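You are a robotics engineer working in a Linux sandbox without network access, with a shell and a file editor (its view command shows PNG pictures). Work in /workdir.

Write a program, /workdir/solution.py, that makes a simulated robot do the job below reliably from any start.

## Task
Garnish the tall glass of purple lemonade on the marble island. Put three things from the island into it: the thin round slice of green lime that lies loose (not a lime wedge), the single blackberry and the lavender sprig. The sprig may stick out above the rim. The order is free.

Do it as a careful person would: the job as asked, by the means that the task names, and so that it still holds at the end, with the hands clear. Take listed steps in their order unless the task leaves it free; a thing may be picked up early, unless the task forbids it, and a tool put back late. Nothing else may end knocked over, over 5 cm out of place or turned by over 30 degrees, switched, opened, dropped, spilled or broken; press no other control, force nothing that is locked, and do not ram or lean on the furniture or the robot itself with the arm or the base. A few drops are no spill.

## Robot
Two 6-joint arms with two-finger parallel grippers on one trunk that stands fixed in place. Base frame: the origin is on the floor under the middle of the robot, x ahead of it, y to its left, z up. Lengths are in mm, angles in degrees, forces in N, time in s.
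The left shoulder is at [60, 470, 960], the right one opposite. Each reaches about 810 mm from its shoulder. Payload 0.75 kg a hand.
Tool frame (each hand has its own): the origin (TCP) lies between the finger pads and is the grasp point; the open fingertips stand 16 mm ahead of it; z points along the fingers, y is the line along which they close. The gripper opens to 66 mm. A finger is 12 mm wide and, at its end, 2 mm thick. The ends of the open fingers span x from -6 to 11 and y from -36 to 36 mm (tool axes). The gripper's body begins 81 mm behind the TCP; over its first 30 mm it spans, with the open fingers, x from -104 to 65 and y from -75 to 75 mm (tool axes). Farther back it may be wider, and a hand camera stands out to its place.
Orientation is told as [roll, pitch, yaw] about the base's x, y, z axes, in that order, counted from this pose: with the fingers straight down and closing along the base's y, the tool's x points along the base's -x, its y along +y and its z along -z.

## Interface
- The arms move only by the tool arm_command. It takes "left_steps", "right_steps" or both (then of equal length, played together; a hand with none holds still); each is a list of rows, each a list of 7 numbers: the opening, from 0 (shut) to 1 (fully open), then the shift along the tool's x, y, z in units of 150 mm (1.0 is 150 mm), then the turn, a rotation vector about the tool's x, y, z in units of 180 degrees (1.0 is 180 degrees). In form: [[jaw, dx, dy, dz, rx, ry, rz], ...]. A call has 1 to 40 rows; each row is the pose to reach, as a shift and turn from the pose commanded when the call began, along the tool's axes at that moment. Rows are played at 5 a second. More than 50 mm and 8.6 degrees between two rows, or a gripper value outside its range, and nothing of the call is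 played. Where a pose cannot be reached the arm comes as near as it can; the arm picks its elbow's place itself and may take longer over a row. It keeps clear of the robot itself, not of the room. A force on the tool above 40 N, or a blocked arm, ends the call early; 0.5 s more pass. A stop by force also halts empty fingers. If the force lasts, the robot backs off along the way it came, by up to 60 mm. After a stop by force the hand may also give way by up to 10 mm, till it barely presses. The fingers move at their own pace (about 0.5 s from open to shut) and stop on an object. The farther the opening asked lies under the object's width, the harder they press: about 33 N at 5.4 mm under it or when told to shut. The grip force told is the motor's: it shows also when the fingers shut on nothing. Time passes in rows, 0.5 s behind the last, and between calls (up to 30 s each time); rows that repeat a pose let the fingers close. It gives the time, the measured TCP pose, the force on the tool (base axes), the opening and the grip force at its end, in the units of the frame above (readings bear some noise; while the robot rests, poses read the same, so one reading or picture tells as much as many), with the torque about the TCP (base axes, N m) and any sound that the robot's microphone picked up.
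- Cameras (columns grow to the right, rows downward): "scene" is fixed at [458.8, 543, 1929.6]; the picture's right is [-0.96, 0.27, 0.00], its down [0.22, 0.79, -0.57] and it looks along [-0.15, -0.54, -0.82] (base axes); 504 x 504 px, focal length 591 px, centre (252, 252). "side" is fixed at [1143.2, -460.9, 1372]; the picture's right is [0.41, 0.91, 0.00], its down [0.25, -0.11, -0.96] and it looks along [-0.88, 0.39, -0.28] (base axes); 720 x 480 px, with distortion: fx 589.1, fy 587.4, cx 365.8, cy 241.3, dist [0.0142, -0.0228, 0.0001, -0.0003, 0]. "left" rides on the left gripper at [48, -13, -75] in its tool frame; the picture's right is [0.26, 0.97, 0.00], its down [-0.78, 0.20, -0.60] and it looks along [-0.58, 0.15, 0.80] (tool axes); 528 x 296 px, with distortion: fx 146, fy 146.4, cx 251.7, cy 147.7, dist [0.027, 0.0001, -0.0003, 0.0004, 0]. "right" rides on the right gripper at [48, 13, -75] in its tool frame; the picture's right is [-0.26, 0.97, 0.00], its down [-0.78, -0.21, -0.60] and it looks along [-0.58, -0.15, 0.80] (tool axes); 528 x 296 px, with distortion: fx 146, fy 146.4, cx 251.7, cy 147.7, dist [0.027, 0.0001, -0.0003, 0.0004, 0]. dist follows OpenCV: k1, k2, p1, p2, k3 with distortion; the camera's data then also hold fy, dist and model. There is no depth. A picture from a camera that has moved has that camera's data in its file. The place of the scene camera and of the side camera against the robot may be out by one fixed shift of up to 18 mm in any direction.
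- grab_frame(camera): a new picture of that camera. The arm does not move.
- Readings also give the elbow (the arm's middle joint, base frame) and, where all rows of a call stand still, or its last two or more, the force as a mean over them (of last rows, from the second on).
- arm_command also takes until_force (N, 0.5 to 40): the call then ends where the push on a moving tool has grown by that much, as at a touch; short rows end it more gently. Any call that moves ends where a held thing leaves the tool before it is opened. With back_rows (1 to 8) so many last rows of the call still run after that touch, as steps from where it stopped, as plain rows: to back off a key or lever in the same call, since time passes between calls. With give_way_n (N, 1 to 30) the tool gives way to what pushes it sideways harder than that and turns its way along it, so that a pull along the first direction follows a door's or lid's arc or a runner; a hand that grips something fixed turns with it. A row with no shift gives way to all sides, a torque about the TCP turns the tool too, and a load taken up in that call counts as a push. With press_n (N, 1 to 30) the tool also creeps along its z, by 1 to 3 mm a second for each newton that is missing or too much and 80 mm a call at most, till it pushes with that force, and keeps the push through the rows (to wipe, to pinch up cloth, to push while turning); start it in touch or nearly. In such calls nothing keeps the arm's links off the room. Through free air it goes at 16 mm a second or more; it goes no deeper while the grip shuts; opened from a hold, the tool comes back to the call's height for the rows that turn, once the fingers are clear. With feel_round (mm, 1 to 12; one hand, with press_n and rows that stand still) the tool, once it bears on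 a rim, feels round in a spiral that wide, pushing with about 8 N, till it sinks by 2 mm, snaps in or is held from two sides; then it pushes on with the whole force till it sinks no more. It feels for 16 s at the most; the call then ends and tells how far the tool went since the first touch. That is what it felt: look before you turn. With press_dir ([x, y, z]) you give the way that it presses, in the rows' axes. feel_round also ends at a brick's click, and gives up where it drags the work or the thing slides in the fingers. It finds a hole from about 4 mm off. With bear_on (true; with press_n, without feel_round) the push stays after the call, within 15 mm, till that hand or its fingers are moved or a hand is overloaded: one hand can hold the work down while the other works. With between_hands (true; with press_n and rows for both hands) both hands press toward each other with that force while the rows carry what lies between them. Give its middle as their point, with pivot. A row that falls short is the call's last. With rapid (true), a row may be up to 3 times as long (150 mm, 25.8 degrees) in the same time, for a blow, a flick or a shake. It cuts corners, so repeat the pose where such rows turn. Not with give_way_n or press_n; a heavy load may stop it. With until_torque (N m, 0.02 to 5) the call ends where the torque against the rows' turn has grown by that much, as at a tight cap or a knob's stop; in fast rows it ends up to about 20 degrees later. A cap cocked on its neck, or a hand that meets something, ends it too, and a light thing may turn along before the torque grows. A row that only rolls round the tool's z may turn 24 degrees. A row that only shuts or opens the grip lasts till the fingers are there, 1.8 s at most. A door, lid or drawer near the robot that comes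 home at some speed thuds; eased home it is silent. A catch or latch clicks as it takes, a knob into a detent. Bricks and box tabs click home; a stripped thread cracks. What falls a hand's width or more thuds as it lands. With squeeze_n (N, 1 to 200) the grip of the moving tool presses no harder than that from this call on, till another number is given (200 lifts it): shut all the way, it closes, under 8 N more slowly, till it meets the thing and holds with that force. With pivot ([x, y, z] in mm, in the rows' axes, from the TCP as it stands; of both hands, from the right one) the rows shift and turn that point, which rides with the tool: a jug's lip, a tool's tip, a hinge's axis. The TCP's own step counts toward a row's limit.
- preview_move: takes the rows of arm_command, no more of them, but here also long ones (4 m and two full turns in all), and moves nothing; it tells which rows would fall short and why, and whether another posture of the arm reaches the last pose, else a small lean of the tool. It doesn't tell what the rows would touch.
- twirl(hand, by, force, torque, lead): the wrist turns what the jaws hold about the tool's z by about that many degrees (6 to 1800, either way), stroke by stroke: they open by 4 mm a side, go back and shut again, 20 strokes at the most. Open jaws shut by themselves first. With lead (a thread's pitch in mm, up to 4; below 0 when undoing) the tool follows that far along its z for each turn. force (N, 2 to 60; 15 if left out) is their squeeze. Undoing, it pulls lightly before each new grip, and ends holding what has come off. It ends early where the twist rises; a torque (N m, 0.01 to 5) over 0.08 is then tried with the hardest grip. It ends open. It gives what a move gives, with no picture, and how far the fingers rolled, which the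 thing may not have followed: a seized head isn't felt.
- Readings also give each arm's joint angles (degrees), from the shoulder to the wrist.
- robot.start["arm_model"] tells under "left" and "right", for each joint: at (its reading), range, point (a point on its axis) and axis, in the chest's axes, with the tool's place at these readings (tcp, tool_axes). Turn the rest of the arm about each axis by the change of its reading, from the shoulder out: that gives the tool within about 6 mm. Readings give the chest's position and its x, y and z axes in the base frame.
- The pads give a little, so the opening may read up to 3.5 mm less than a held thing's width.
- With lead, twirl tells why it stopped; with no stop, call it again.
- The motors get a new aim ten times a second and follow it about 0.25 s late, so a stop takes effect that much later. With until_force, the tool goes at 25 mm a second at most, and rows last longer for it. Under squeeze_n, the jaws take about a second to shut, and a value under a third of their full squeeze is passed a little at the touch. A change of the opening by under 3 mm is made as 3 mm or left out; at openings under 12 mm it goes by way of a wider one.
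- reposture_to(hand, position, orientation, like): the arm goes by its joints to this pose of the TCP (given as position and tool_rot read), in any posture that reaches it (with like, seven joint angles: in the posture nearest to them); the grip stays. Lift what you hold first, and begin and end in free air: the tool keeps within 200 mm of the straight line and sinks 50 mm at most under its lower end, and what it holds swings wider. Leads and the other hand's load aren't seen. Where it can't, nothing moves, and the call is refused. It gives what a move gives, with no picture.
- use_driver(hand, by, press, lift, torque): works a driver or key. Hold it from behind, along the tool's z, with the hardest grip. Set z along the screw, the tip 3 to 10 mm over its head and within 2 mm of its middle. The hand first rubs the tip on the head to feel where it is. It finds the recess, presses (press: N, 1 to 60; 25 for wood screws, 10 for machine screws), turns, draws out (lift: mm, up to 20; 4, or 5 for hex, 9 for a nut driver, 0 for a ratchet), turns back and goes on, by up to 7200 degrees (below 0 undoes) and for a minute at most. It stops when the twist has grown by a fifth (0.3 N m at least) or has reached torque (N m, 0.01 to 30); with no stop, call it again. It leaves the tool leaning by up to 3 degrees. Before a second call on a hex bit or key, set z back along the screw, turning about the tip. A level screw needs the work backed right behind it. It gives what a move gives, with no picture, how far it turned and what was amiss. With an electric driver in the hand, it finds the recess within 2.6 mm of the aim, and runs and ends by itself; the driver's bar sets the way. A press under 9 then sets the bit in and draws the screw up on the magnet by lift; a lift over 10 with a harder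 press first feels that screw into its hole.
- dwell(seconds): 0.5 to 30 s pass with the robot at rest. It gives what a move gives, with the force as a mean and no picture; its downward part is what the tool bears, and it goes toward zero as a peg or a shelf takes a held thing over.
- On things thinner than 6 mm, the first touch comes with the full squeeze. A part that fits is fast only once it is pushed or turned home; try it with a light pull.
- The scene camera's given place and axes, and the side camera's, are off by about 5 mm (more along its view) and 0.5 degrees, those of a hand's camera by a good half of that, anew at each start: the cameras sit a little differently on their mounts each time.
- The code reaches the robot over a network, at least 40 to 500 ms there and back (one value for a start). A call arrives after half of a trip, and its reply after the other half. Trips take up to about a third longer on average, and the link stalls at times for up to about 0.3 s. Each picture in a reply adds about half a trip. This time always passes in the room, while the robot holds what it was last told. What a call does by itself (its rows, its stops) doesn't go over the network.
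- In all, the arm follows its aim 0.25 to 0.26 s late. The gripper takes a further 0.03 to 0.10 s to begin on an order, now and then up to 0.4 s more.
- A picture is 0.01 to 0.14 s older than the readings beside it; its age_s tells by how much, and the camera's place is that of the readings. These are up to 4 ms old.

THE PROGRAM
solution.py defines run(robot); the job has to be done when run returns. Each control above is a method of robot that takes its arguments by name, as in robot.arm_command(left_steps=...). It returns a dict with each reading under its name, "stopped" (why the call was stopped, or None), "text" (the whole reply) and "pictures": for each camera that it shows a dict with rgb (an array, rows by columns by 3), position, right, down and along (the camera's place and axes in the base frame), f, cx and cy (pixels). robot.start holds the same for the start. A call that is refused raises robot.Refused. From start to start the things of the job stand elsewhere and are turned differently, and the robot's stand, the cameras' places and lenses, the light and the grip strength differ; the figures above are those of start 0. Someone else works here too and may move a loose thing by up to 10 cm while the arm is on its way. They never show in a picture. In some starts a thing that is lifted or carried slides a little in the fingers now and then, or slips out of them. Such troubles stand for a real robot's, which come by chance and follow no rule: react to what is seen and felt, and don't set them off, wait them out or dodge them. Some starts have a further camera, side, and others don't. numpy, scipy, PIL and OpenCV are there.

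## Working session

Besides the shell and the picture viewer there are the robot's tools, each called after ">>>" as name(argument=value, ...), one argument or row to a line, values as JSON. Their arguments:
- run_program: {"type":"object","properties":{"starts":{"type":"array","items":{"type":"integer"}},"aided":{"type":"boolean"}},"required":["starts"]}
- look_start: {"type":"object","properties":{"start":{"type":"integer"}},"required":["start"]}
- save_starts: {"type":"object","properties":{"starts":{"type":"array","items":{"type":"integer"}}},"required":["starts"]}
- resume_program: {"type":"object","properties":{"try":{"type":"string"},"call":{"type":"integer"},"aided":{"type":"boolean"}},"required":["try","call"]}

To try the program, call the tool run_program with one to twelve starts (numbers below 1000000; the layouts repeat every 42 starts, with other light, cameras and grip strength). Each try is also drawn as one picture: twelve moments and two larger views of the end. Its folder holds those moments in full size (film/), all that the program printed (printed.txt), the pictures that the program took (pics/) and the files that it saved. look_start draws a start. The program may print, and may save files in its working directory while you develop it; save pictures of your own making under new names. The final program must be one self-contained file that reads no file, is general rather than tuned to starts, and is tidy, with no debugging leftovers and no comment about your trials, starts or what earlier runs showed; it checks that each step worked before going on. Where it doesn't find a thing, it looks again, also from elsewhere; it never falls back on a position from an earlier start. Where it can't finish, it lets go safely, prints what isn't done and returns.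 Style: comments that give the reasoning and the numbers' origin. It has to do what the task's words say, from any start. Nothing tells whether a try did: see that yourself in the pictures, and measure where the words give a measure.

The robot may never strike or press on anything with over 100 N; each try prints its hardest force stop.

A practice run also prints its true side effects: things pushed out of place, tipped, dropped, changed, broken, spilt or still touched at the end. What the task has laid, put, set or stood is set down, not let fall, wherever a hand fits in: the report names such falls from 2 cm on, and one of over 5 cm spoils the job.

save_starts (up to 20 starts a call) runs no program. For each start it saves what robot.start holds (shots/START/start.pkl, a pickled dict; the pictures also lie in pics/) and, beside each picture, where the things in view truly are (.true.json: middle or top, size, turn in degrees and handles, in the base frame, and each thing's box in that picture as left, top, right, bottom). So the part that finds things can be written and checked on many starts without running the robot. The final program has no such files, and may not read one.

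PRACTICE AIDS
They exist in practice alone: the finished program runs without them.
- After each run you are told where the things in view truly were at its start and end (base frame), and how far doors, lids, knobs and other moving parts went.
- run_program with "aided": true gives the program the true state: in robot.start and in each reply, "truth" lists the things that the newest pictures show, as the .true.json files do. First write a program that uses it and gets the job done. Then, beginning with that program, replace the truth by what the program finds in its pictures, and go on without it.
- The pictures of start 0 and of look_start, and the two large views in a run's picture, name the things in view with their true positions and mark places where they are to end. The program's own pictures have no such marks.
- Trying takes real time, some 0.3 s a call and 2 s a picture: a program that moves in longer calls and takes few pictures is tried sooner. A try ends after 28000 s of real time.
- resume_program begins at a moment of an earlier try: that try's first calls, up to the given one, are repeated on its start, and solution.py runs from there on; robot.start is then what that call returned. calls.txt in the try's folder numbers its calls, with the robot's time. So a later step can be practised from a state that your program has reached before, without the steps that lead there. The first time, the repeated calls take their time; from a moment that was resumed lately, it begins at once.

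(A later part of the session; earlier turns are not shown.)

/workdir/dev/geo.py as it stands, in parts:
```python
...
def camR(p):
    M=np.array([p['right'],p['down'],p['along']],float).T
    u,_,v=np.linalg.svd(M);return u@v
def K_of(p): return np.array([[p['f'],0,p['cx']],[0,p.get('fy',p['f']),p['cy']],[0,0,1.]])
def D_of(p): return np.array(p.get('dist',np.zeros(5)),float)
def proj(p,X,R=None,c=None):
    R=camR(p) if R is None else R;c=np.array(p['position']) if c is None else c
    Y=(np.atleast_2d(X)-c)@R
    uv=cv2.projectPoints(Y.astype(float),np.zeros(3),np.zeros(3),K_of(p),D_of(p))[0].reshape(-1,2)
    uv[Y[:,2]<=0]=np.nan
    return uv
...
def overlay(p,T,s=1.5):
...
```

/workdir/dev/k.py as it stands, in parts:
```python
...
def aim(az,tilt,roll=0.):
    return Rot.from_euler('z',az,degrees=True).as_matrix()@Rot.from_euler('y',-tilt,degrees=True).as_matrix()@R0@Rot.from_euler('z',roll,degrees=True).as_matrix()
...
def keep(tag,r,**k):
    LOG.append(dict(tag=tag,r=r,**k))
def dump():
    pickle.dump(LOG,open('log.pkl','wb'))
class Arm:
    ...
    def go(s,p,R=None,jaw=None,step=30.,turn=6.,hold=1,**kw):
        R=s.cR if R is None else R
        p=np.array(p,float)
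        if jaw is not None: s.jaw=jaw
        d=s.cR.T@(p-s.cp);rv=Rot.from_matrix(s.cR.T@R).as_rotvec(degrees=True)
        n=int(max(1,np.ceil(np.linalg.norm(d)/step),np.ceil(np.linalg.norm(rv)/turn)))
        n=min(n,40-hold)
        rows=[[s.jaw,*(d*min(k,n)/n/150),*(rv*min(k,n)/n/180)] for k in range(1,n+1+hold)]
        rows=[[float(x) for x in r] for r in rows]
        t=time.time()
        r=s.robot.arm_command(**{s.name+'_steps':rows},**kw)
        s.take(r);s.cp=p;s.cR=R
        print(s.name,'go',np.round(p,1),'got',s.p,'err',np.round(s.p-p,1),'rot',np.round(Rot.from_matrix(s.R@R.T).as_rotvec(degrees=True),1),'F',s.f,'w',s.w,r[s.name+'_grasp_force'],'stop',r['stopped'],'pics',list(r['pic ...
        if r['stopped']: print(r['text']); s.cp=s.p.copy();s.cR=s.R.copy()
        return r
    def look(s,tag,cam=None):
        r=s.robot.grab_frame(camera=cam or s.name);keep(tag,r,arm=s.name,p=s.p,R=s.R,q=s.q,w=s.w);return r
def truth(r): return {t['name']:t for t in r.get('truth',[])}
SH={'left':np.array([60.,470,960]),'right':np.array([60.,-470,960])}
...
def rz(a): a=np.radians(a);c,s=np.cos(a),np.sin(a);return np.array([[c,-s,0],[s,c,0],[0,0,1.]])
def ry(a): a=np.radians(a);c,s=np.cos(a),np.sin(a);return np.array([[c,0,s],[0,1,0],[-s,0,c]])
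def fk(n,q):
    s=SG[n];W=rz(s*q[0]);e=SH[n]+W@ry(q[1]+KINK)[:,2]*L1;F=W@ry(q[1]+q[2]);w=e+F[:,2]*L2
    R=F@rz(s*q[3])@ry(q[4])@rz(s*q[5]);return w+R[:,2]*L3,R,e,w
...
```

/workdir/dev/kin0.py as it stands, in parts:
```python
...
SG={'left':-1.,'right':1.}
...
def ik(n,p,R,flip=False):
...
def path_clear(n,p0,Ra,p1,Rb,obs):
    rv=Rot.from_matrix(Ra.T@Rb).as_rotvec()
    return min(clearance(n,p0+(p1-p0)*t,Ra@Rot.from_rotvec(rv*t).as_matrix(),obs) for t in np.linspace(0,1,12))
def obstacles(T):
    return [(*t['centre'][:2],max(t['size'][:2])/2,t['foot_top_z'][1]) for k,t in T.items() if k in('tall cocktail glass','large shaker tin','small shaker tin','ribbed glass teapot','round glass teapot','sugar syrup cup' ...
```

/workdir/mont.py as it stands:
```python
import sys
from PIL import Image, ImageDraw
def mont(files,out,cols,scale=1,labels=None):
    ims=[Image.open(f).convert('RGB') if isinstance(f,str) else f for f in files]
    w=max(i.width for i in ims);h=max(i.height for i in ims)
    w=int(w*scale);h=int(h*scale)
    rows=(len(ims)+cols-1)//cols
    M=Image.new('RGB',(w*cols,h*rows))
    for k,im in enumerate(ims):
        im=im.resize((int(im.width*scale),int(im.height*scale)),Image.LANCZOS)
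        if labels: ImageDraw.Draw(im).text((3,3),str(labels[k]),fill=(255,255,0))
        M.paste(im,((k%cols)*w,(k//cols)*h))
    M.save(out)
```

>>> run_program(
  starts=[23,34,17],
  aided=true,
)

```text
start 23: the program ran to its end; ended at 95 s after 80 calls; force stops 0; side effects: none; picture: runs/004_start23/film.png
truly, at the start (base frame, mm): lime slice middle [480.0, 301.0, 919.0], turned -6.0 degrees; tall cocktail glass middle [446.0, 28.0, 994.0], turned 90.0 degrees; blackberry middle [416.0, 256.0, 927.0], turned -146.0 degrees; lavender sprig middle [423.0, -181.0, 927.0], turned 96.0 degrees; large shaker tin middle [365.0, 488.0, 1003.0], turned 90.0 degrees; small glass jug middle [438.0, 604.0, 948.0], turned 90.0 degrees; copper teapot handle middle [643.0, -448.0, 1091.0], turned to -0.0 degrees (shut -124.0, open 124.0); small shaker tin middle [596.0, 563.0, 977.0], turned 90.0 degrees; small glass lid middle [643.0, -448.0, 1046.0], turned 90.0 degrees; ribbed glass teapot middle [633.0, -432.0, 975.0], turned 123.0 degrees; sugar syrup cup middle [641.0, 406.0, 965.0], turned 90.0 degrees; black napkin middle [578.0, 676.0, 917.0], its own corners [[671.0, 610.0, 916.0], [672.0, 616.0, 917.0], [664.0, 614.0, 918.0], [664.0, 616.0, 919.0]], 26% lying open; wide glass lid middle [609.0, 666.0, 935.0], turned 90.0 degrees; long bar spoon middle [607.0, 723.0, 921.0], turned -175.0 degrees
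truly, at the end (base frame, mm): lime slice middle [480.0, 301.0, 919.0], turned -6.0 degrees; tall cocktail glass middle [446.0, 28.0, 994.0], turned 90.0 degrees; blackberry middle [416.0, 256.0, 927.0], turned -146.0 degrees; lavender sprig middle [423.0, -181.0, 927.0], turned 96.0 degrees; sugar syrup cup middle [641.0, 406.0, 965.0], turned 90.0 degrees; bamboo chopping board middle [687.0, 263.0, 926.0], turned 96.0 degrees; large shaker tin middle [365.0, 488.0, 1003.0], turned 90.0 degrees; amber glass middle [728.0, 334.0, 965.0], turned 90.0 degrees; lime wedge middle [608.0, 109.0, 950.0], turned -130.0 degrees; lemon slice middle [697.0, 155.0, 953.0], turned -170.0 degrees; lemon slice middle [698.0, 149.0, 947.0], turned 140.0 degrees; lemon slice middle [695.0, 145.0, 960.0], turned -120.0 degrees; lemon slice middle [699.0, 151.0, 940.0], turned 90.0 degrees; lemon middle [748.0, 240.0, 963.0], turned 107.0 degrees; small shaker tin middle [596.0, 563.0, 977.0], turned 90.0 degrees; lime wedge middle [650.0, 77.0, 950.0], turned -70.0 degrees
truly, parts that move: copper teapot handle turns from -124 (shut) to 124 (open) degrees: -0 at the start, -0 to -0 on the way, -0 at the end
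t 61.5 1.7
left go [ 397.7  292.6 1060. ] got [ 400.5  291.2 1050.8] err [ 2.8 -1.4 -9.2] rot [ 1.2  1.1 -0.2] F [15.  -7.9  6.3] w 66.0 0.1 stop None pics [] t 63.2 1.2
left go [388.1 256.2 988.3] got [390.  257.8 980.7] err [ 1.9  1.6 -7.6] rot [1.1 0.9 0.2] F [13.6 -9.5  0.8] w 66.0 0.0 stop None pics [] t 65.2 1.5
left go [ 342.8  299.5 1112.4] got [ 345.7  299.5 1102.1] err [  2.9  -0.  -10.3] rot [ 1.6  1.1 -0.1] F [ 3.4 -2.8 -5.8] w 66.0 0.1 stop None pics [] t 67.2 1.4
left go [ 478.3  303.7 1007.1] got [ 474.6  303.9 1004.4] err [-3.7  0.2 -2.7] rot [ 0.5 -0.  -0. ] F [-17.1   4.6  -7.5] w 66.0 0.0 stop None pics [] t 69.5 1.5
left go [ 457.9  356.1 1134.4] got [ 461.9  355.2 1121.1] err [  4.   -0.9 -13.3] rot [ 0.7  2.  -0.2] F [ -1.8  -1.5 -10.6] w 66.0 0.1 stop None pics [] t 71.5 1.7
left go [ 488.6  302.2 1055.9] got [ 488.9  303.9 1055.4] err [ 0.3  1.7 -0.5] rot [ 0.2  0.3 -0.2] F [-21.6   9.5 -10.9] w 66.0 0.0 stop None pics [] t 73.4 1.3
left go [ 390.   305.1 1135.9] got [ 393.9  305.3 1130.9] err [ 3.9  0.2 -5. ] rot [0.8 1.2 0.3] F [15.8 -5.3 10.8] w 66.0 0.0 stop None pics [] t 75.4 1.5
left go [ 401.7  292.1 1004.4] got [ 403.6  294.4 1002.4] err [ 1.9  2.3 -2. ] rot [ 0.5  0.2 -0.1] F [ 9.  -4.5  5.9] w 66.0 0.0 stop None pics [] t 77.8 1.6
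left go [ 349.5  293.1 1022.8] got [ 352.1  292.3 1018.6] err [ 2.6 -0.8 -4.2] rot [0.8 0.3 0.1] F [10.7 -6.5  0.1] w 66.0 0.1 stop None pics [] t 81.5 2.4
left go [489.2 313.  973.7] got [487.5 313.2 973.3] err [-1.7  0.2 -0.4] rot [0.4 0.2 0. ] F [-19.7   7.6  -6.2] w 66.0 0.0 stop None pics [] t 85.5 2.8
left go [489.2 313.  973.7] got [487.8 313.2 973.3] err [-1.4  0.2 -0.4] rot [0.3 0.1 0. ] F [-5.5  1.8  0.9] w 50.0 0.0 stop None pics [] t 87.1 1.2
left go [489.2 313.  973.7] got [487.9 313.3 973.2] err [-1.3  0.3 -0.5] rot [ 0.4  0.  -0. ] F [-5.6  2.7  0.7] w 33.0 0.0 stop None pics [] t 88.8 1.2
left go [489.2 313.  973.7] got [488.2 313.3 973.4] err [-1.   0.3 -0.3] rot [0.4 0.  0.1] F [-9.   3.5 -1. ] w 17.0 0.1 stop None pics [] t 90.4 1.2
left go [489.2 313.  973.7] got [488.4 313.3 973.3] err [-0.8  0.3 -0.4] rot [0.4 0.  0.1] F [-5.3  2.3  0.9] w 6.0 0.1 stop None pics [] t 92.0 1.4
left go [489.2 313.  973.7] got [488.1 314.2 973.4] err [-1.1  1.2 -0.3] rot [0.4 0.2 0. ] F [-15.8   6.2  -5. ] w 0.0 26.4 stop None pics [] t 93.5 1.1
left go [489.2 313.  973.7] got [488.4 314.1 973.4] err [-0.8  1.1 -0.3] rot [0.4 0.2 0. ] F [-3.2  0.7  2. ] w 65.7 0.0 stop None pics [] t 95.3 1.6

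start 34: the program ran to its end; ended at 96 s after 80 calls; force stops 0; side effects: none; picture: runs/004_start34/film.png
truly, at the start (base frame, mm): lime slice middle [364.0, 162.0, 919.0], turned 42.0 degrees; tall cocktail glass middle [446.0, -22.0, 994.0], turned 90.0 degrees; blackberry middle [369.0, 278.0, 927.0], turned 108.0 degrees; lavender sprig middle [400.0, -382.0, 927.0], turned -79.0 degrees; large shaker tin middle [365.0, 438.0, 1003.0], turned 90.0 degrees; small glass jug middle [438.0, 554.0, 948.0], turned 90.0 degrees; copper teapot handle middle [643.0, -498.0, 1091.0], turned to -0.0 degrees (shut -124.0, open 124.0); small shaker tin middle [596.0, 513.0, 977.0], turned 90.0 degrees; small glass lid middle [643.0, -498.0, 1046.0], turned 90.0 degrees; ribbed glass teapot middle [633.0, -482.0, 975.0], turned 123.0 degrees; black napkin middle [578.0, 626.0, 917.0], its own corners [[671.0, 560.0, 916.0], [672.0, 566.0, 917.0], [664.0, 564.0, 918.0], [664.0, 566.0, 919.0]], 26% lying open; long bar spoon middle [607.0, 673.0, 921.0], turned -175.0 degrees; wide glass lid middle [609.0, 616.0, 935.0], turned 90.0 degrees; sugar syrup cup middle [641.0, 356.0, 965.0], turned 90.0 degrees; vodka bottle middle [480.0, 843.0, 1067.0], turned 82.0 degrees; round glass teapot middle [682.0, -345.0, 961.0], turned 118.0 degrees
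truly, at the end (base frame, mm): lime slice middle [364.0, 162.0, 919.0], turned 42.0 degrees; tall cocktail glass middle [446.0, -22.0, 994.0], turned 90.0 degrees; blackberry middle [369.0, 278.0, 927.0], turned 108.0 degrees; lavender sprig middle [400.0, -382.0, 927.0], turned -79.0 degrees; ice cube middle [428.0, -12.0, 1041.0], turned -120.0 degrees; ice cube middle [458.0, -16.0, 1037.0], turned 27.0 degrees; ice cube middle [449.0, -43.0, 1040.0], turned 1.0 degrees; large shaker tin middle [365.0, 438.0, 1003.0], turned 90.0 degrees; lime wedge middle [608.0, 59.0, 950.0], turned -130.0 degrees; copper teapot handle middle [643.0, -498.0, 1091.0], turned to -0.0 degrees (shut -124.0, open 124.0); small glass lid middle [643.0, -498.0, 1046.0], turned 90.0 degrees; sugar syrup cup middle [641.0, 356.0, 965.0], turned 90.0 degrees; lime wedge middle [650.0, 27.0, 950.0], turned -70.0 degrees; bamboo chopping board middle [687.0, 213.0, 926.0], turned 96.0 degrees; ribbed glass teapot middle [633.0, -482.0, 975.0], turned 123.0 degrees; lemon slice middle [695.0, 95.0, 960.0], turned -120.0 degrees
truly, parts that move: copper teapot handle turns from -124 (shut) to 124 (open) degrees: -0 at the start, -0 to -0 on the way, -0 at the end
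261.2  238.2 1101.1] err [ -0.1  -2.8 -11.3] rot [1.9 0.7 0. ] F [ 3.2 -1.9 -7.4] w 66.0 0.2 stop None pics [] t 64.1 1.5
left go [ 288.6  273.1 1060.8] got [ 289.1  272.1 1056.3] err [ 0.5 -1.  -4.5] rot [ 1.2  0.5 -0.4] F [ 7.8 -7.4  5.5] w 66.0 0.1 stop None pics [] t 66.4 1.5
left go [ 362.3  180.4 1012.2] got [ 360.9  183.7 1010.8] err [-1.4  3.3 -1.4] rot [ 0.5 -0.1 -0. ] F [-8.4 10.6 -5. ] w 66.0 0.2 stop None pics [] t 68.7 1.7
left go [ 333.4  195.9 1010.9] got [ 333.9  195.8 1001.9] err [ 0.5 -0.1 -9. ] rot [ 1.5  0.9 -0.1] F [ 10.1 -11.4   2.3] w 66.0 0.1 stop None pics [] t 70.4 1.3
left go [ 310.6  206.2 1170.6] got [ 310.1  206.5 1168.5] err [-0.5  0.3 -2.1] rot [ 0.5 -0.2 -0.3] F [ -6.9  10.4 -11.4] w 66.0 0.0 stop None pics [] t 72.7 1.5
left go [373.2 174.  973.7] got [370.7 176.2 973.6] err [-2.5  2.2 -0.1] rot [0.8 0.2 0.1] F [-10.3   9.7  -1.7] w 66.0 0.0 stop None pics [] t 75.4 2.0
left go [333.  173.6 988.1] got [334.3 172.6 977.6] err [  1.3  -1.  -10.5] rot [ 1.7  1.  -0.1] F [ 10.6 -11.5   0.5] w 66.0 0.1 stop None pics [] t 77.9 2.0
left go [ 372.8  204.9 1086.4] got [ 370.8  204.9 1085.8] err [-2.  -0.  -0.6] rot [ 0.4 -0.  -0.6] F [-12.6  10.1  -8.6] w 66.0 0.0 stop None pics [] t 81.0 2.4
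left go [ 305.7  253.  1059.9] got [ 305.1  253.7 1053.2] err [-0.6  0.7 -6.7] rot [1.3 0.7 0.1] F [ 9.8 -8.3  4.5] w 66.0 0.2 stop None pics [] t 83.5 1.8
left go [ 313.6  181.5 1052.8] got [ 312.9  187.2 1049.6] err [-0.7  5.7 -3.2] rot [0.5 0.1 0. ] F [-6.7 11.2 -4.3] w 66.0 0.1 stop None pics [] t 85.2 1.2
left go [ 313.6  181.5 1052.8] got [ 312.9  186.3 1050.3] err [-0.7  4.8 -2.5] rot [ 0.6 -0.2  0.2] F [-3.6  7.2 -1.9] w 49.9 0.0 stop None pics [] t 86.9 1.1
left go [ 313.6  181.5 1052.8] got [ 313.2  186.  1050.2] err [-0.4  4.5 -2.6] rot [ 0.7 -0.2  0.2] F [-3.3  7.7 -4. ] w 32.9 0.2 stop None pics [] t 88.6 1.3
left go [ 313.6  181.5 1052.8] got [ 312.7  185.  1050.2] err [-0.9  3.5 -2.6] rot [ 0.7 -0.  -0.1] F [-4.3  7.2 -4.3] w 17.0 0.0 stop None pics [] t 90.3 1.1
left go [ 313.6  181.5 1052.8] got [ 313.2  185.1 1050.4] err [-0.4  3.6 -2.4] rot [ 0.8 -0.2 -0. ] F [0.5 1.8 2.1] w 6.0 0.1 stop None pics [] t 92.2 1.2
left go [ 313.6  181.5 1052.8] got [ 313.5  184.7 1050.5] err [-0.1  3.2 -2.3] rot [ 0.6 -0.4 -0.1] F [-1.6  0.9  2.2] w 0.0 25.9 stop None pics [] t 93.9 1.1
left go [ 313.6  181.5 1052.8] got [ 312.7  184.6 1050. ] err [-0.9  3.1 -2.8] rot [ 0.6  0.  -0. ] F [-3.3  6.6 -3.4] w 66.0 0.1 stop None pics [] t 95.8 1.3

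start 17: the program ran to its end; ended at 97 s after 80 calls; force stops 0; side effects: none; picture: runs/004_start17/film.png
truly, at the start (base frame, mm): lime slice middle [385.0, 218.0, 919.0], turned -93.0 degrees; tall cocktail glass middle [396.0, -22.0, 994.0], turned 90.0 degrees; blackberry middle [413.0, 270.0, 927.0], turned -172.0 degrees; lavender sprig middle [395.0, -227.0, 927.0], turned 84.0 degrees; large shaker tin middle [314.0, 436.0, 1003.0], turned 93.0 degrees; small glass jug middle [388.0, 554.0, 948.0], turned 90.0 degrees; copper teapot handle middle [593.0, -498.0, 1091.0], turned to -0.0 degrees (shut -124.0, open 124.0); small shaker tin middle [546.0, 513.0, 977.0], turned 90.0 degrees; small glass lid middle [593.0, -498.0, 1046.0], turned 90.0 degrees; ribbed glass teapot middle [583.0, -482.0, 975.0], turned 123.0 degrees; black napkin middle [528.0, 626.0, 917.0], its own corners [[621.0, 560.0, 916.0], [622.0, 566.0, 917.0], [614.0, 564.0, 918.0], [614.0, 566.0, 919.0]], 26% lying open; sugar syrup cup middle [591.0, 356.0, 965.0], turned 90.0 degrees; wide glass lid middle [559.0, 616.0, 935.0], turned 90.0 degrees; long bar spoon middle [557.0, 673.0, 921.0], turned -175.0 degrees; round glass teapot middle [632.0, -345.0, 961.0], turned 118.0 degrees; steel jigger middle [564.0, 722.0, 976.0], turned 90.0 degrees
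truly, at the end (base frame, mm): lime slice middle [385.0, 218.0, 919.0], turned -93.0 degrees; tall cocktail glass middle [396.0, -22.0, 994.0], turned 90.0 degrees; blackberry middle [413.0, 270.0, 927.0], turned -172.0 degrees; lavender sprig middle [395.0, -227.0, 927.0], turned 84.0 degrees; large shaker tin middle [314.0, 436.0, 1003.0], turned 93.0 degrees; ice cube middle [377.0, -12.0, 1041.0], turned -120.0 degrees; ice cube middle [408.0, -16.0, 1038.0], turned 27.0 degrees; copper teapot handle middle [593.0, -498.0, 1091.0], turned to -0.0 degrees (shut -124.0, open 124.0); sugar syrup cup middle [591.0, 356.0, 965.0], turned 90.0 degrees; small glass jug middle [388.0, 554.0, 948.0], turned 90.0 degrees; small glass lid middle [593.0, -498.0, 1046.0], turned 90.0 degrees; ice cube middle [401.0, -42.0, 1040.0], turned 7.0 degrees; lime wedge middle [558.0, 59.0, 950.0], turned -130.0 degrees; small shaker tin middle [546.0, 513.0, 977.0], turned 90.0 degrees; bamboo chopping board middle [637.0, 213.0, 926.0], turned 96.0 degrees; ribbed glass teapot middle [583.0, -482.0, 975.0], turned 123.0 degrees
truly, parts that move: copper teapot handle turns from -124 (shut) to 124 (open) degrees: -0 at the start, -0 to -0 on the way, -0 at the end
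3.9 1087.8] err [0.5 0.9 0.4] rot [ 0.5 -0.3 -0.1] F [-9.8  9.7 -8.1] w 65.9 0.0 stop None pics [] t 63.1 1.8
left go [ 383.   245.9 1136.6] got [ 380.7  245.5 1135.8] err [-2.3 -0.4 -0.8] rot [ 0.4 -0.2  0.1] F [-13.3   8.1 -10.9] w 65.9 0.0 stop None pics [] t 66.6 2.3
left go [ 293.8  265.  1112.4] got [ 296.4  262.8 1108. ] err [ 2.6 -2.2 -4.4] rot [ 1.4  0.5 -0.3] F [ 8.2 -8.9  6.9] w 65.9 0.1 stop None pics [] t 69.1 1.7
left go [ 383.3  220.7 1007.1] got [ 380.6  222.4 1006.5] err [-2.7  1.7 -0.6] rot [ 0.7 -0.1 -0.1] F [-10.8   6.5  -2.4] w 65.9 0.0 stop None pics [] t 71.2 1.4
left go [ 383.3  236.4 1012.2] got [ 384.   235.1 1002.7] err [ 0.7 -1.3 -9.5] rot [ 1.2  1.2 -0.3] F [13.8 -9.3  3.7] w 65.9 0.1 stop None pics [] t 73.5 1.6
left go [ 362.9  273.1 1134.4] got [ 365.1  270.5 1123.4] err [  2.2  -2.6 -11. ] rot [ 1.4  1.3 -0. ] F [ 1.1 -1.8 -7.6] w 65.9 0.1 stop None pics [] t 75.7 1.6
left go [ 393.6  219.2 1055.9] got [ 393.2  220.6 1056.8] err [-0.4  1.4  0.9] rot [ 0.2 -0.1 -0. ] F [-12.2   9.8  -6.6] w 65.9 0.1 stop None pics [] t 77.6 1.3
left go [ 387.   319.1 1135.9] got [ 390.7  316.  1128.9] err [ 3.7 -3.1 -7. ] rot [1.1 0.8 0.2] F [14.2 -6.6  8.5] w 65.9 0.0 stop None pics [] t 79.7 1.5
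left go [ 331.6  262.2 1170.6] got [ 332.6  261.3 1167.6] err [ 1.  -0.9 -3. ] rot [ 0.8  0.2 -0.2] F [ -5.5   4.9 -10.4] w 65.9 0.1 stop None pics [] t 83.4 2.7
left go [ 300.5  258.6 1022.8] got [ 301.9  259.  1021.2] err [ 1.4  0.4 -1.6] rot [0.9 0.3 0.1] F [ 5.1 -9.1  4.3] w 65.9 0.1 stop None pics [] t 86.2 1.9
left go [ 300.5  258.6 1022.8] got [ 301.7  259.2 1020.9] err [ 1.2  0.6 -1.9] rot [0.9 0.2 0.1] F [ 4.3 -7.6  1.7] w 50.0 0.2 stop None pics [] t 87.8 1.2
left go [ 300.5  258.6 1022.8] got [ 301.9  258.6 1020.7] err [ 1.4  0.  -2.1] rot [ 0.8  0.  -0.2] F [ 4.5 -8.3  3.5] w 33.0 0.1 stop None pics [] t 89.5 1.1
left go [ 300.5  258.6 1022.8] got [ 301.3  258.5 1020.8] err [ 0.8 -0.1 -2. ] rot [ 0.9 -0.  -0.2] F [ 4.8 -3.8 -1.9] w 16.0 0.0 stop None pics [] t 91.2 1.1
left go [ 300.5  258.6 1022.8] got [ 300.8  258.3 1020.9] err [ 0.3 -0.3 -1.9] rot [ 0.9 -0.  -0.2] F [ 5.3 -4.2 -1.2] w 6.1 0.0 stop None pics [] t 92.9 1.1
left go [ 300.5  258.6 1022.8] got [ 300.6  258.8 1020.5] err [ 0.1  0.2 -2.3] rot [ 0.9  0.2 -0.2] F [ 0.7 -3.4 -3.2] w 0.0 25.8 stop None pics [] t 94.5 1.1
left go [ 300.5  258.6 1022.8] got [ 301.1  258.6 1021. ] err [ 0.6  0.  -1.8] rot [ 0.7 -0.  -0. ] F [ 2.1 -0.5 -2.4] w 65.5 0.1 stop None pics [] t 96.4 1.2
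```

```bash
cd /workdir/dev; python3 -c "
from geo import *
ims=[]
for s in (23,34,17):
  L=pickle.load(open(f'../runs/004_start{s}/log.pkl','rb'))
  T=L[0]['r']['truth']
  for e in [L[k] for k in (4,9,16,25)]+[L[-3]]:
    ims.append(overlay(e['r']['pictures']['left'],T,1))
ims=[ims[k*5+j] for j in range(5) for k in range(3)]
mont(ims,'../m1.png',3)
"
```

```text
(no output)
```

View /workdir/m1.png

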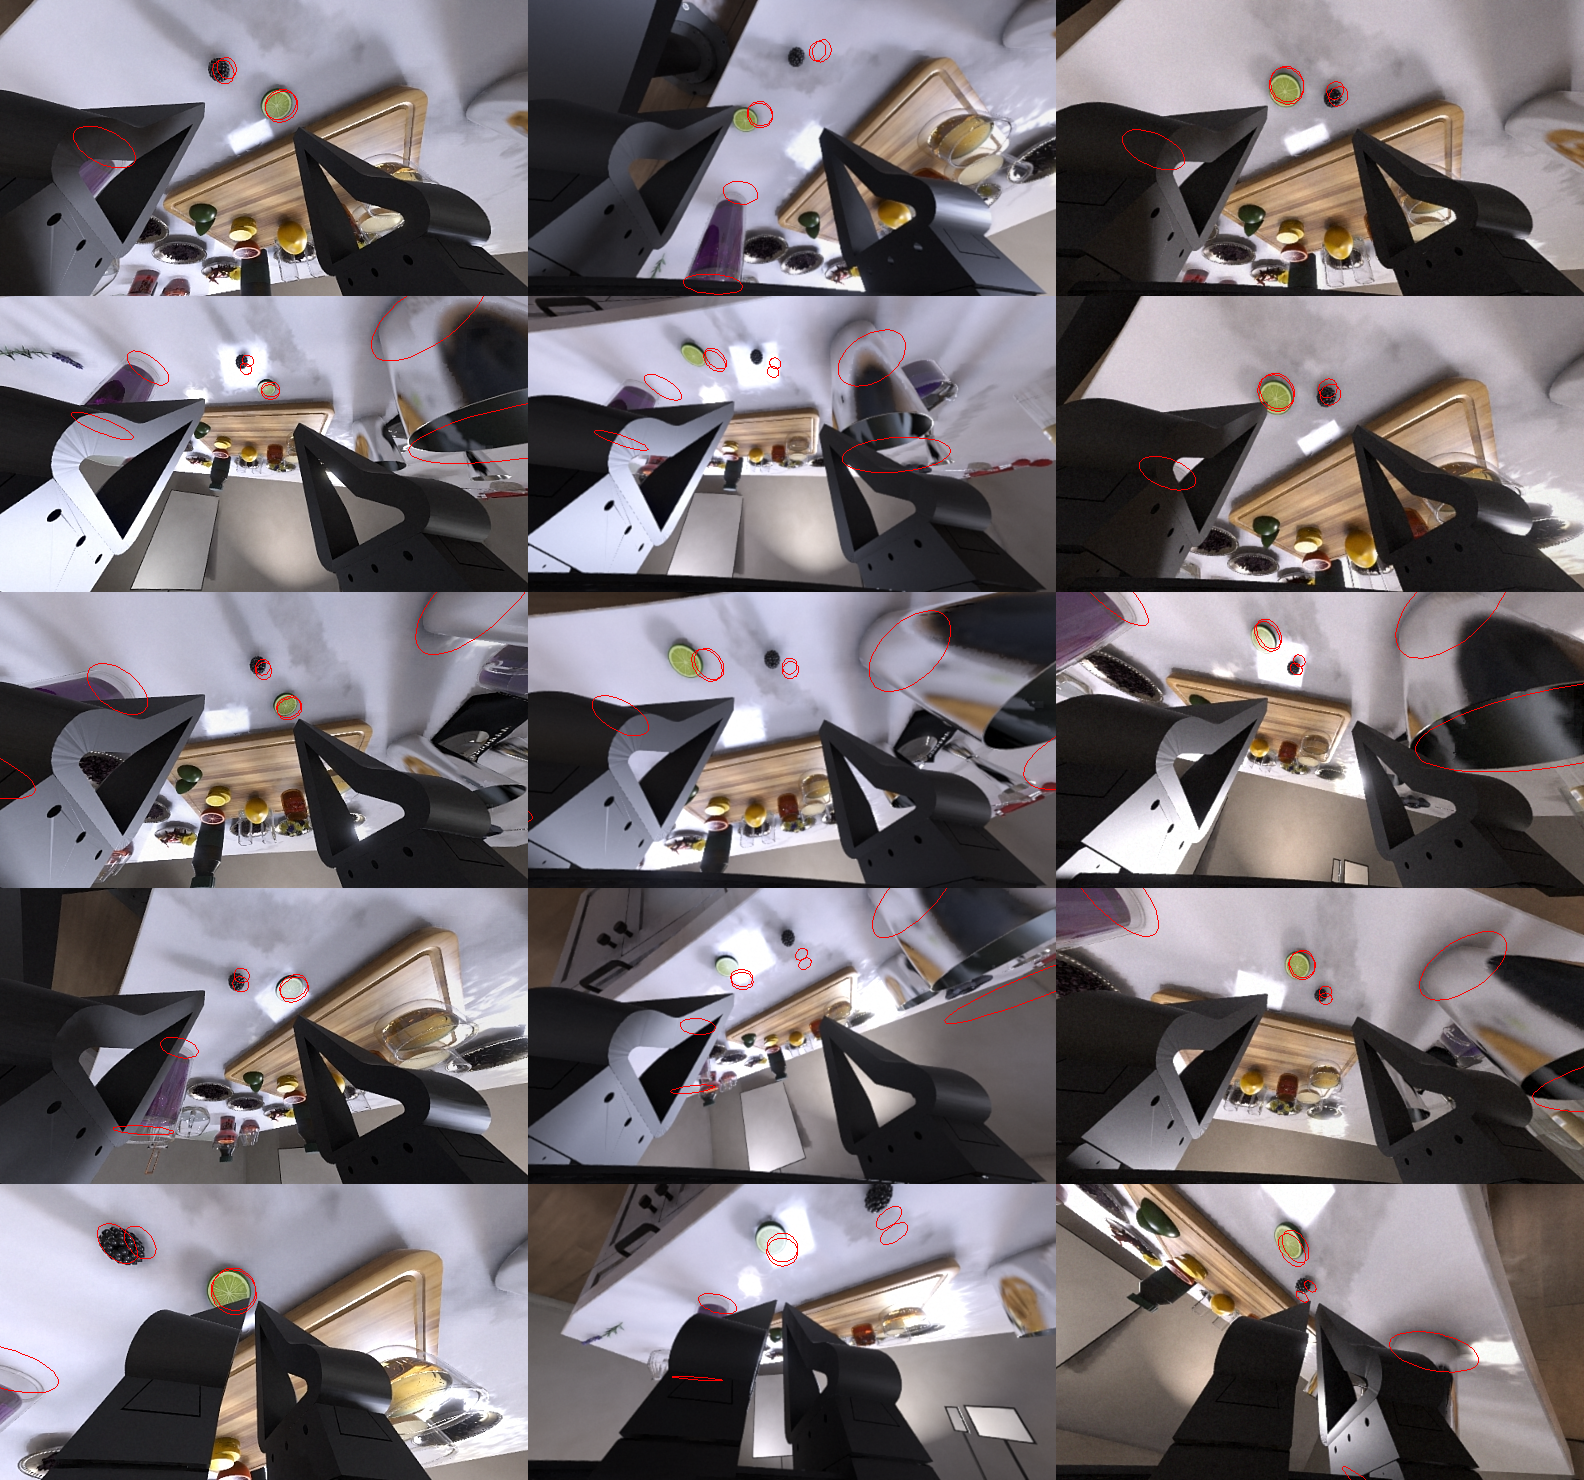

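```bash
cd /workdir/dev; cat > calib1.py <<'E'
from geo import *
from k import *
from scipy import ndimage as ni
from scipy.optimize import least_squares
def rays(p,uv):
    n=cv2.undistortPointsIter(np.array(uv,float).reshape(-1,1,2),K_of(p),D_of(p),None,None,(3,30,1e-8)).reshape(-1,2)
    n=np.c_[n,np.ones(len(n))];return n/np.linalg.norm(n,axis=1)[:,None]
def blob(p,X,kind):
    im=p['rgb'].astype(float);uv=proj(p,X)[0];d=np.linalg.norm(X-p['position'])
    r=146*(20 if kind=='lime' else 11)/d
    if kind=='lime':
        s=(im[...,1]-im[...,2])/(im.sum(2)/3+15);m=s>0.10
        m&=im[...,1]>im[...,0]*.97
    else:
        v=cv2.GaussianBlur(im.mean(2),(0,0),.6);bg=ni.grey_closing(v,size=int(r*4)+7);m=v<.55*bg
    m=ni.binary_fill_holes(m)
    lab,n=ni.label(m);best=None
    for k,sl in enumerate(ni.find_objects(lab)):
        ys,xs=np.nonzero(lab[sl]==k+1);ys+=sl[0].start;xs+=sl[1].start
        if len(xs)<12 or np.hypot(xs.mean()-uv[0],ys.mean()-uv[1])>40 or ys.min()==0: continue
        ry_=rays(p,np.c_[xs,ys]);w=ry_[:,2]**3/146**2;om=w.sum();c=(ry_*w[:,None]).sum(0);c/=np.linalg.norm(c)
        if kind=='lime':
            cs=abs((camR(p)@c)[2]);ex=(np.pi*19.75**2*cs+39.5*8*np.sqrt(1-cs*cs))/d**2
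        else: ex=np.pi*11**2/d**2
        hull=cv2.contourArea(cv2.convexHull(np.c_[xs,ys].astype(np.int32)))
        if .7<om/ex<1.35 and len(xs)>.97*hull and (best is None or abs(np.log(om/ex))<best[0]): best=(abs(np.log(om/ex)),c,d*np.sqrt(ex/om))
    return best and best[1:]
def load(run):
    L=pickle.load(open(run+'/log.pkl','rb'));T=truth(L[0]['r']);O=[]
    for i,e in enumerate(L):
        if e['tag']!='c': continue
        p=e['r']['pictures']['left']
        for kind,nm in(('lime','lime slice'),('berry','blackberry')):
            X=np.array(T[nm]['centre']);b=blob(p,X,kind)
            if b: O.append(dict(i=i,X=X,c=b[0],d=b[1],kind=kind,p=e['p'],R=e['R'],q=np.delete(e['q'],2),cp=p['position'],cR=camR(p)))
    return O
def torque(q):
    p,R,e,w=fk('left',q);S=SH['left'];ms=[(.8,(S+e)/2),(.7,(e+w)/2),(.7,w+R[:,2]*90-R[:,0]*10)]
    W=rz(-q[0]);F=W@ry(q[1]+q[2]);ax=[-W[:,2],W[:,1],W[:,1],-F[:,2],(F@rz(-q[3]))[:,1],-R[:,2]];pt=[S,S,e,e,w,w];fr=[0,0,1,2,2,2]
    return np.array([sum(np.cross(x-pt[j],[0,0,-9.81e-3*m])@ax[j] for m,x in ms[fr[j]:]) for j in range(6)])
def res(O,model,x):
    out=[]
    for o in O:
        Rc=o['R'].T@o['cR'];tc=o['R'].T@(o['cp']-o['p'])
        p,R=model(o,x)
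        Y=(R@Rc).T@(o['X']-p-R@tc);d=np.linalg.norm(Y)
        out.append([*np.degrees(Y/d-o['c'])[:2],d/o['d']-1])
    return np.array(out)
def m_tool(o,x): return o['p']+o['R']@x[3:6],o['R']@Rot.from_rotvec(x[:3],degrees=True).as_matrix()
def m_joint(o,x):
    p0,R0_,_,_=fk('left',o['q']);dq=x[:6].copy()
    if len(x)>9: dq[[1,2,4]]+=x[9:12]*o['tau'][[1,2,4]]
    p,R,_,_=fk('left',o['q']+dq);return o['p']+p-p0+R@x[6:9],R@R0_.T@o['R']
if __name__=='__main__':
  np.set_printoptions(precision=2,suppress=True,linewidth=150)
  for s in(23,34,17):
    O=load(f'../runs/004_start{s}');print(s,len(O))
    for o in O:o['tau']=torque(o['q'])
    for nm,m,n in(('tool',m_tool,6),('joint',m_joint,9),('joint+sag',m_joint,12)):
        f=least_squares(lambda x:np.r_[res(O,m,x)[:,:2].ravel(),x*.01],np.zeros(n),loss='soft_l1',f_scale=.4)
        r=res(O,m,f.x);print(' ',nm,f.x,'rms',r.std(0),'med',np.median(abs(r),0),'size',[np.median([a[2] for a,o in zip(r,O) if o['kind']==k]).round(3) for k in('lime','berry')])
E
python3 calib1.py
```

```text
23 60
  tool [-1.36  0.68  1.95  0.07  3.13 -2.68] rms [0.64 0.83 0.06] med [0.24 0.61 0.04] size [np.float64(-0.014), np.float64(0.055)]
  joint [ 0.54  0.5  -0.39 -1.86  0.3  -0.54 -0.19  1.18 -3.04] rms [0.17 0.13 0.06] med [0.09 0.06 0.04] size [np.float64(-0.017), np.float64(0.049)]
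  joint+sag [ 0.55  0.67 -0.68 -1.89  0.34 -0.55 -0.21  1.01 -0.75 -0.09  0.09 -0.01] rms [0.16 0.12 0.06] med [0.08 0.06 0.04] size [np.float64(-0.015), np.float64(0.047)]
34 57
  tool [-7.28  0.2   3.55 -4.04  1.33 -1.75] rms [1.47 2.64 0.07] med [1.01 1.79 0.04] size [np.float64(-0.036), np.float64(0.016)]
  joint [ 2.4   2.05 -1.98 -7.09  2.1  -0.25  2.65  0.41 -9.77] rms [0.21 0.17 0.06] med [0.14 0.1  0.03] size [np.float64(-0.009), np.float64(0.043)]
  joint+sag [ 2.35  1.8  -2.89 -6.96  1.99 -0.37  3.32  0.57 -5.93 -0.1   0.29  0.58] rms [0.16 0.13 0.06] med [0.07 0.08 0.03] size [np.float64(-0.007), np.float64(0.039)]
17 64
  tool [-0.28  1.54  0.07  4.52  0.78 -8.04] rms [0.84 0.83 0.04] med [0.61 0.46 0.04] size [np.float64(0.023), np.float64(0.043)]
  joint [-0.84  0.87 -0.94  0.1   1.95 -0.76  1.08 -2.8  -6.62] rms [0.19 0.12 0.04] med [0.11 0.06 0.03] size [np.float64(0.015), np.float64(0.032)]
  joint+sag [-0.79  0.68 -1.33  0.03  1.78 -0.72  1.22 -2.97 -2.42 -0.16  0.22  0.2 ] rms [0.16 0.11 0.04] med [0.09 0.06 0.03] size [np.float64(0.014), np.float64(0.031)]
```

```bash
cd /workdir/dev; python3 - <<'E'
s=open('lib0.py').read()
s=s.replace("LOG=[]\n","LOG=[]\ndef dbg(*a):\n    with open('dbg.txt','a') as f: print(*a,file=f)\n").replace("        print(s.name,'go'","        dbg(s.name,'go'").replace("print(r['text']); s.cp","dbg(r['text'][:200]); s.cp")
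open('lib0.py','w').write(s)
E
cat lib0.py kin0.py > k.py
cat > e3.py <<'E'
def seen(n,p,R,X,m=0):
    s=-SG[n]
    y=R.T@(X-p)-[48,-13*s,-75]
    u=y@np.array([[.26*s,.97,0],[-.78,.2*s,-.6],[-.58,.15*s,.8]]).T
    uv=u[:2]/u[2]*146+[252,148]
    return u[2]>0 and 30<uv[0]<500 and 15+m<uv[1]<(92 if (uv[0]<215 if s>0 else uv[0]>290) else 120)
def tour(A,rng,obs,tgs,N,az,tilt,dist,need,tag):
    n=0
    for k in range(6000):
        R=aim(rng.uniform(*az),rng.uniform(*tilt),rng.uniform(-50,50))
        tg=tgs[rng.integers(len(tgs))]
        p=tg-R[:,2]*rng.uniform(*dist)+rng.normal(0,20,3)
        q=ik(A.name,p,R)
        if q is None or q[4]<20 or not all(seen(A.name,p,R,X) for X in need) or path_clear(A.name,A.cp,A.cR,p,R,obs)<32: continue
        A.go(p,R,hold=2);A.look(tag);n+=1
        if n>=N: break
    print(tag,n)
def run(robot):
    L=Arm(robot,'left');Rr=Arm(robot,'right')
    T=truth(robot.start);obs=obstacles(T);keep('start',robot.start)
    g=np.array(T['tall cocktail glass']['centre']);b=np.array(T['blackberry']['centre']);l=np.array(T['lime slice']['centre']);s=np.array(T['lavender sprig']['centre'])
    rim=g+[0,0,79]
    rng=np.random.default_rng(1)
    L.go([320,380,1200],aim(-20,10));L.look('c')
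    L.go([350,280,1150],aim(-35,15));L.look('c')
    tour(L,rng,obs,[b,l],5,(-85,0),(-5,45),(60,240),[b,l],'c')
    L.go([350,230,1200],aim(-40,30));L.look('c')
    tour(L,rng,obs,[rim],10,(-85,-10),(15,70),(40,200),[rim],'g')
    L.go([330,250,1200],aim(-35,20));L.go([310,400,1200],aim(-10,10))
    Rr.go([330,-380,1170],aim(25,15));Rr.look('s')
    tour(Rr,rng,obs,[s],16,(0,85),(-5,50),(60,240),[s],'s')
    Rr.go([330,-250,1200],aim(40,25));Rr.look('s')
    tour(Rr,rng,obs,[rim],12,(10,85),(15,70),(40,250),[rim],'g')
    Rr.go([330,-250,1200],aim(40,25))
    for j in (.75,.5,.25,.1,0,1):
        Rr.go(Rr.cp,jaw=j,hold=3);Rr.look('jaw')
    dump()
E
cat lib0.py kin0.py e3.py > ../solution.py
```

```text
(no output)
```

>>> run_program(
  starts=[23,17],
  aided=true,
)

```text
start 23: the program ran to its end; ended at 143 s after 111 calls; force stops 0; side effects: none; picture: runs/005_start23/film.png
truly, at the start (base frame, mm): lime slice middle [480.0, 301.0, 919.0], turned -6.0 degrees; tall cocktail glass middle [446.0, 28.0, 994.0], turned 90.0 degrees; blackberry middle [416.0, 256.0, 927.0], turned -146.0 degrees; lavender sprig middle [423.0, -181.0, 927.0], turned 96.0 degrees; large shaker tin middle [365.0, 488.0, 1003.0], turned 90.0 degrees; small glass jug middle [438.0, 604.0, 948.0], turned 90.0 degrees; copper teapot handle middle [643.0, -448.0, 1091.0], turned to -0.0 degrees (shut -124.0, open 124.0); small shaker tin middle [596.0, 563.0, 977.0], turned 90.0 degrees; small glass lid middle [643.0, -448.0, 1046.0], turned 90.0 degrees; ribbed glass teapot middle [633.0, -432.0, 975.0], turned 123.0 degrees; sugar syrup cup middle [641.0, 406.0, 965.0], turned 90.0 degrees; black napkin middle [578.0, 676.0, 917.0], its own corners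 [[671.0, 610.0, 916.0], [672.0, 616.0, 917.0], [664.0, 614.0, 918.0], [664.0, 616.0, 919.0]], 26% lying open; wide glass lid middle [609.0, 666.0, 935.0], turned 90.0 degrees; long bar spoon middle [607.0, 723.0, 921.0], turned -175.0 degrees
truly, at the end (base frame, mm): lime slice middle [480.0, 301.0, 919.0], turned -6.0 degrees; tall cocktail glass middle [446.0, 28.0, 994.0], turned 90.0 degrees; blackberry middle [416.0, 256.0, 927.0], turned -146.0 degrees; lavender sprig middle [423.0, -181.0, 927.0], turned 96.0 degrees; large shaker tin middle [365.0, 488.0, 1003.0], turned 90.0 degrees; ice cube middle [451.0, 8.0, 1040.0], turned 6.0 degrees; ice cube middle [427.0, 38.0, 1041.0], turned -120.0 degrees; ice cube middle [458.0, 34.0, 1038.0], turned 27.0 degrees; small glass jug middle [438.0, 604.0, 948.0], turned 90.0 degrees; copper teapot handle middle [643.0, -448.0, 1091.0], turned to -0.0 degrees (shut -124.0, open 124.0); small glass lid middle [643.0, -448.0, 1046.0], turned 90.0 degrees; round glass teapot middle [682.0, -295.0, 961.0], turned 118.0 degrees; hibiscus saucer middle [610.0, -75.0, 925.0], turned 90.0 degrees; ribbed glass teapot middle [633.0, -432.0, 975.0], turned 123.0 degrees
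truly, parts that move: copper teapot handle turns from -124 (shut) to 124 (open) degrees: -0 at the start, -0 to -0 on the way, -0 at the end; island linen drawer slides from 0 (shut) to 400 (open) mm: 0 at the start, 0 to 0 on the way, 0 at the end
c 5
g 10
s 16
g 12

start 17: the program ran to its end; ended at 148 s after 111 calls; force stops 0; side effects: none; picture: runs/005_start17/film.png
truly, at the start (base frame, mm): lime slice middle [385.0, 218.0, 919.0], turned -93.0 degrees; tall cocktail glass middle [396.0, -22.0, 994.0], turned 90.0 degrees; blackberry middle [413.0, 270.0, 927.0], turned -172.0 degrees; lavender sprig middle [395.0, -227.0, 927.0], turned 84.0 degrees; large shaker tin middle [314.0, 436.0, 1003.0], turned 93.0 degrees; small glass jug middle [388.0, 554.0, 948.0], turned 90.0 degrees; copper teapot handle middle [593.0, -498.0, 1091.0], turned to -0.0 degrees (shut -124.0, open 124.0); small shaker tin middle [546.0, 513.0, 977.0], turned 90.0 degrees; small glass lid middle [593.0, -498.0, 1046.0], turned 90.0 degrees; ribbed glass teapot middle [583.0, -482.0, 975.0], turned 123.0 degrees; black napkin middle [528.0, 626.0, 917.0], its own corners [[621.0, 560.0, 916.0], [622.0, 566.0, 917.0], [614.0, 564.0, 918.0], [614.0, 566.0, 919.0]], 26% lying open; sugar syrup cup middle [591.0, 356.0, 965.0], turned 90.0 degrees; wide glass lid middle [559.0, 616.0, 935.0], turned 90.0 degrees; long bar spoon middle [557.0, 673.0, 921.0], turned -175.0 degrees; round glass teapot middle [632.0, -345.0, 961.0], turned 118.0 degrees; steel jigger middle [564.0, 722.0, 976.0], turned 90.0 degrees
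truly, at the end (base frame, mm): lime slice middle [385.0, 218.0, 919.0], turned -93.0 degrees; tall cocktail glass middle [396.0, -22.0, 994.0], turned 90.0 degrees; blackberry middle [413.0, 270.0, 927.0], turned -172.0 degrees; lavender sprig middle [395.0, -227.0, 927.0], turned 84.0 degrees; large shaker tin middle [314.0, 436.0, 1003.0], turned 93.0 degrees; ice cube middle [401.0, -42.0, 1040.0], turned 7.0 degrees; ice cube middle [377.0, -12.0, 1041.0], turned -120.0 degrees; ice cube middle [408.0, -16.0, 1038.0], turned 27.0 degrees; small glass jug middle [388.0, 554.0, 948.0], turned 90.0 degrees; small shaker tin middle [546.0, 513.0, 977.0], turned 90.0 degrees; copper teapot handle middle [593.0, -498.0, 1091.0], turned to -0.0 degrees (shut -124.0, open 124.0); hibiscus saucer middle [560.0, -125.0, 925.0], turned 90.0 degrees; sugar syrup cup middle [591.0, 356.0, 965.0], turned 90.0 degrees; round glass teapot middle [632.0, -345.0, 961.0], turned 118.0 degrees; small glass lid middle [593.0, -498.0, 1046.0], turned 90.0 degrees; ribbed glass teapot middle [583.0, -482.0, 975.0], turned 123.0 degrees
truly, parts that move: copper teapot handle turns from -124 (shut) to 124 (open) degrees: -0 at the start, -0 to -0 on the way, -0 at the end; island linen drawer slides from 0 (shut) to 400 (open) mm: 0 at the start, 0 to 0 on the way, 0 at the end
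c 5
g 10
s 16
g 12
```

```bash
cd /workdir/dev; python3 -c "
from geo import *
ims=[];im2=[]
for s in (23,17):
  L=pickle.load(open(f'../runs/005_start{s}/log.pkl','rb'))
  G=[e for e in L if e['tag']=='g']
  for e in G[0:22:4]:
    ims.append(Image.fromarray(e['r']['pictures'][e['arm']]['rgb'][:200,100:428]))
  G=[e for e in L if e['tag']=='s']
  for e in G[1:18:3]:
    im2.append(Image.fromarray(e['r']['pictures'][e['arm']]['rgb'][:200,100:428]))
mont(ims,'../m1.png',3,1.6);mont(im2,'../m2.png',3,1.6)
"
```

```text
(no output)
```

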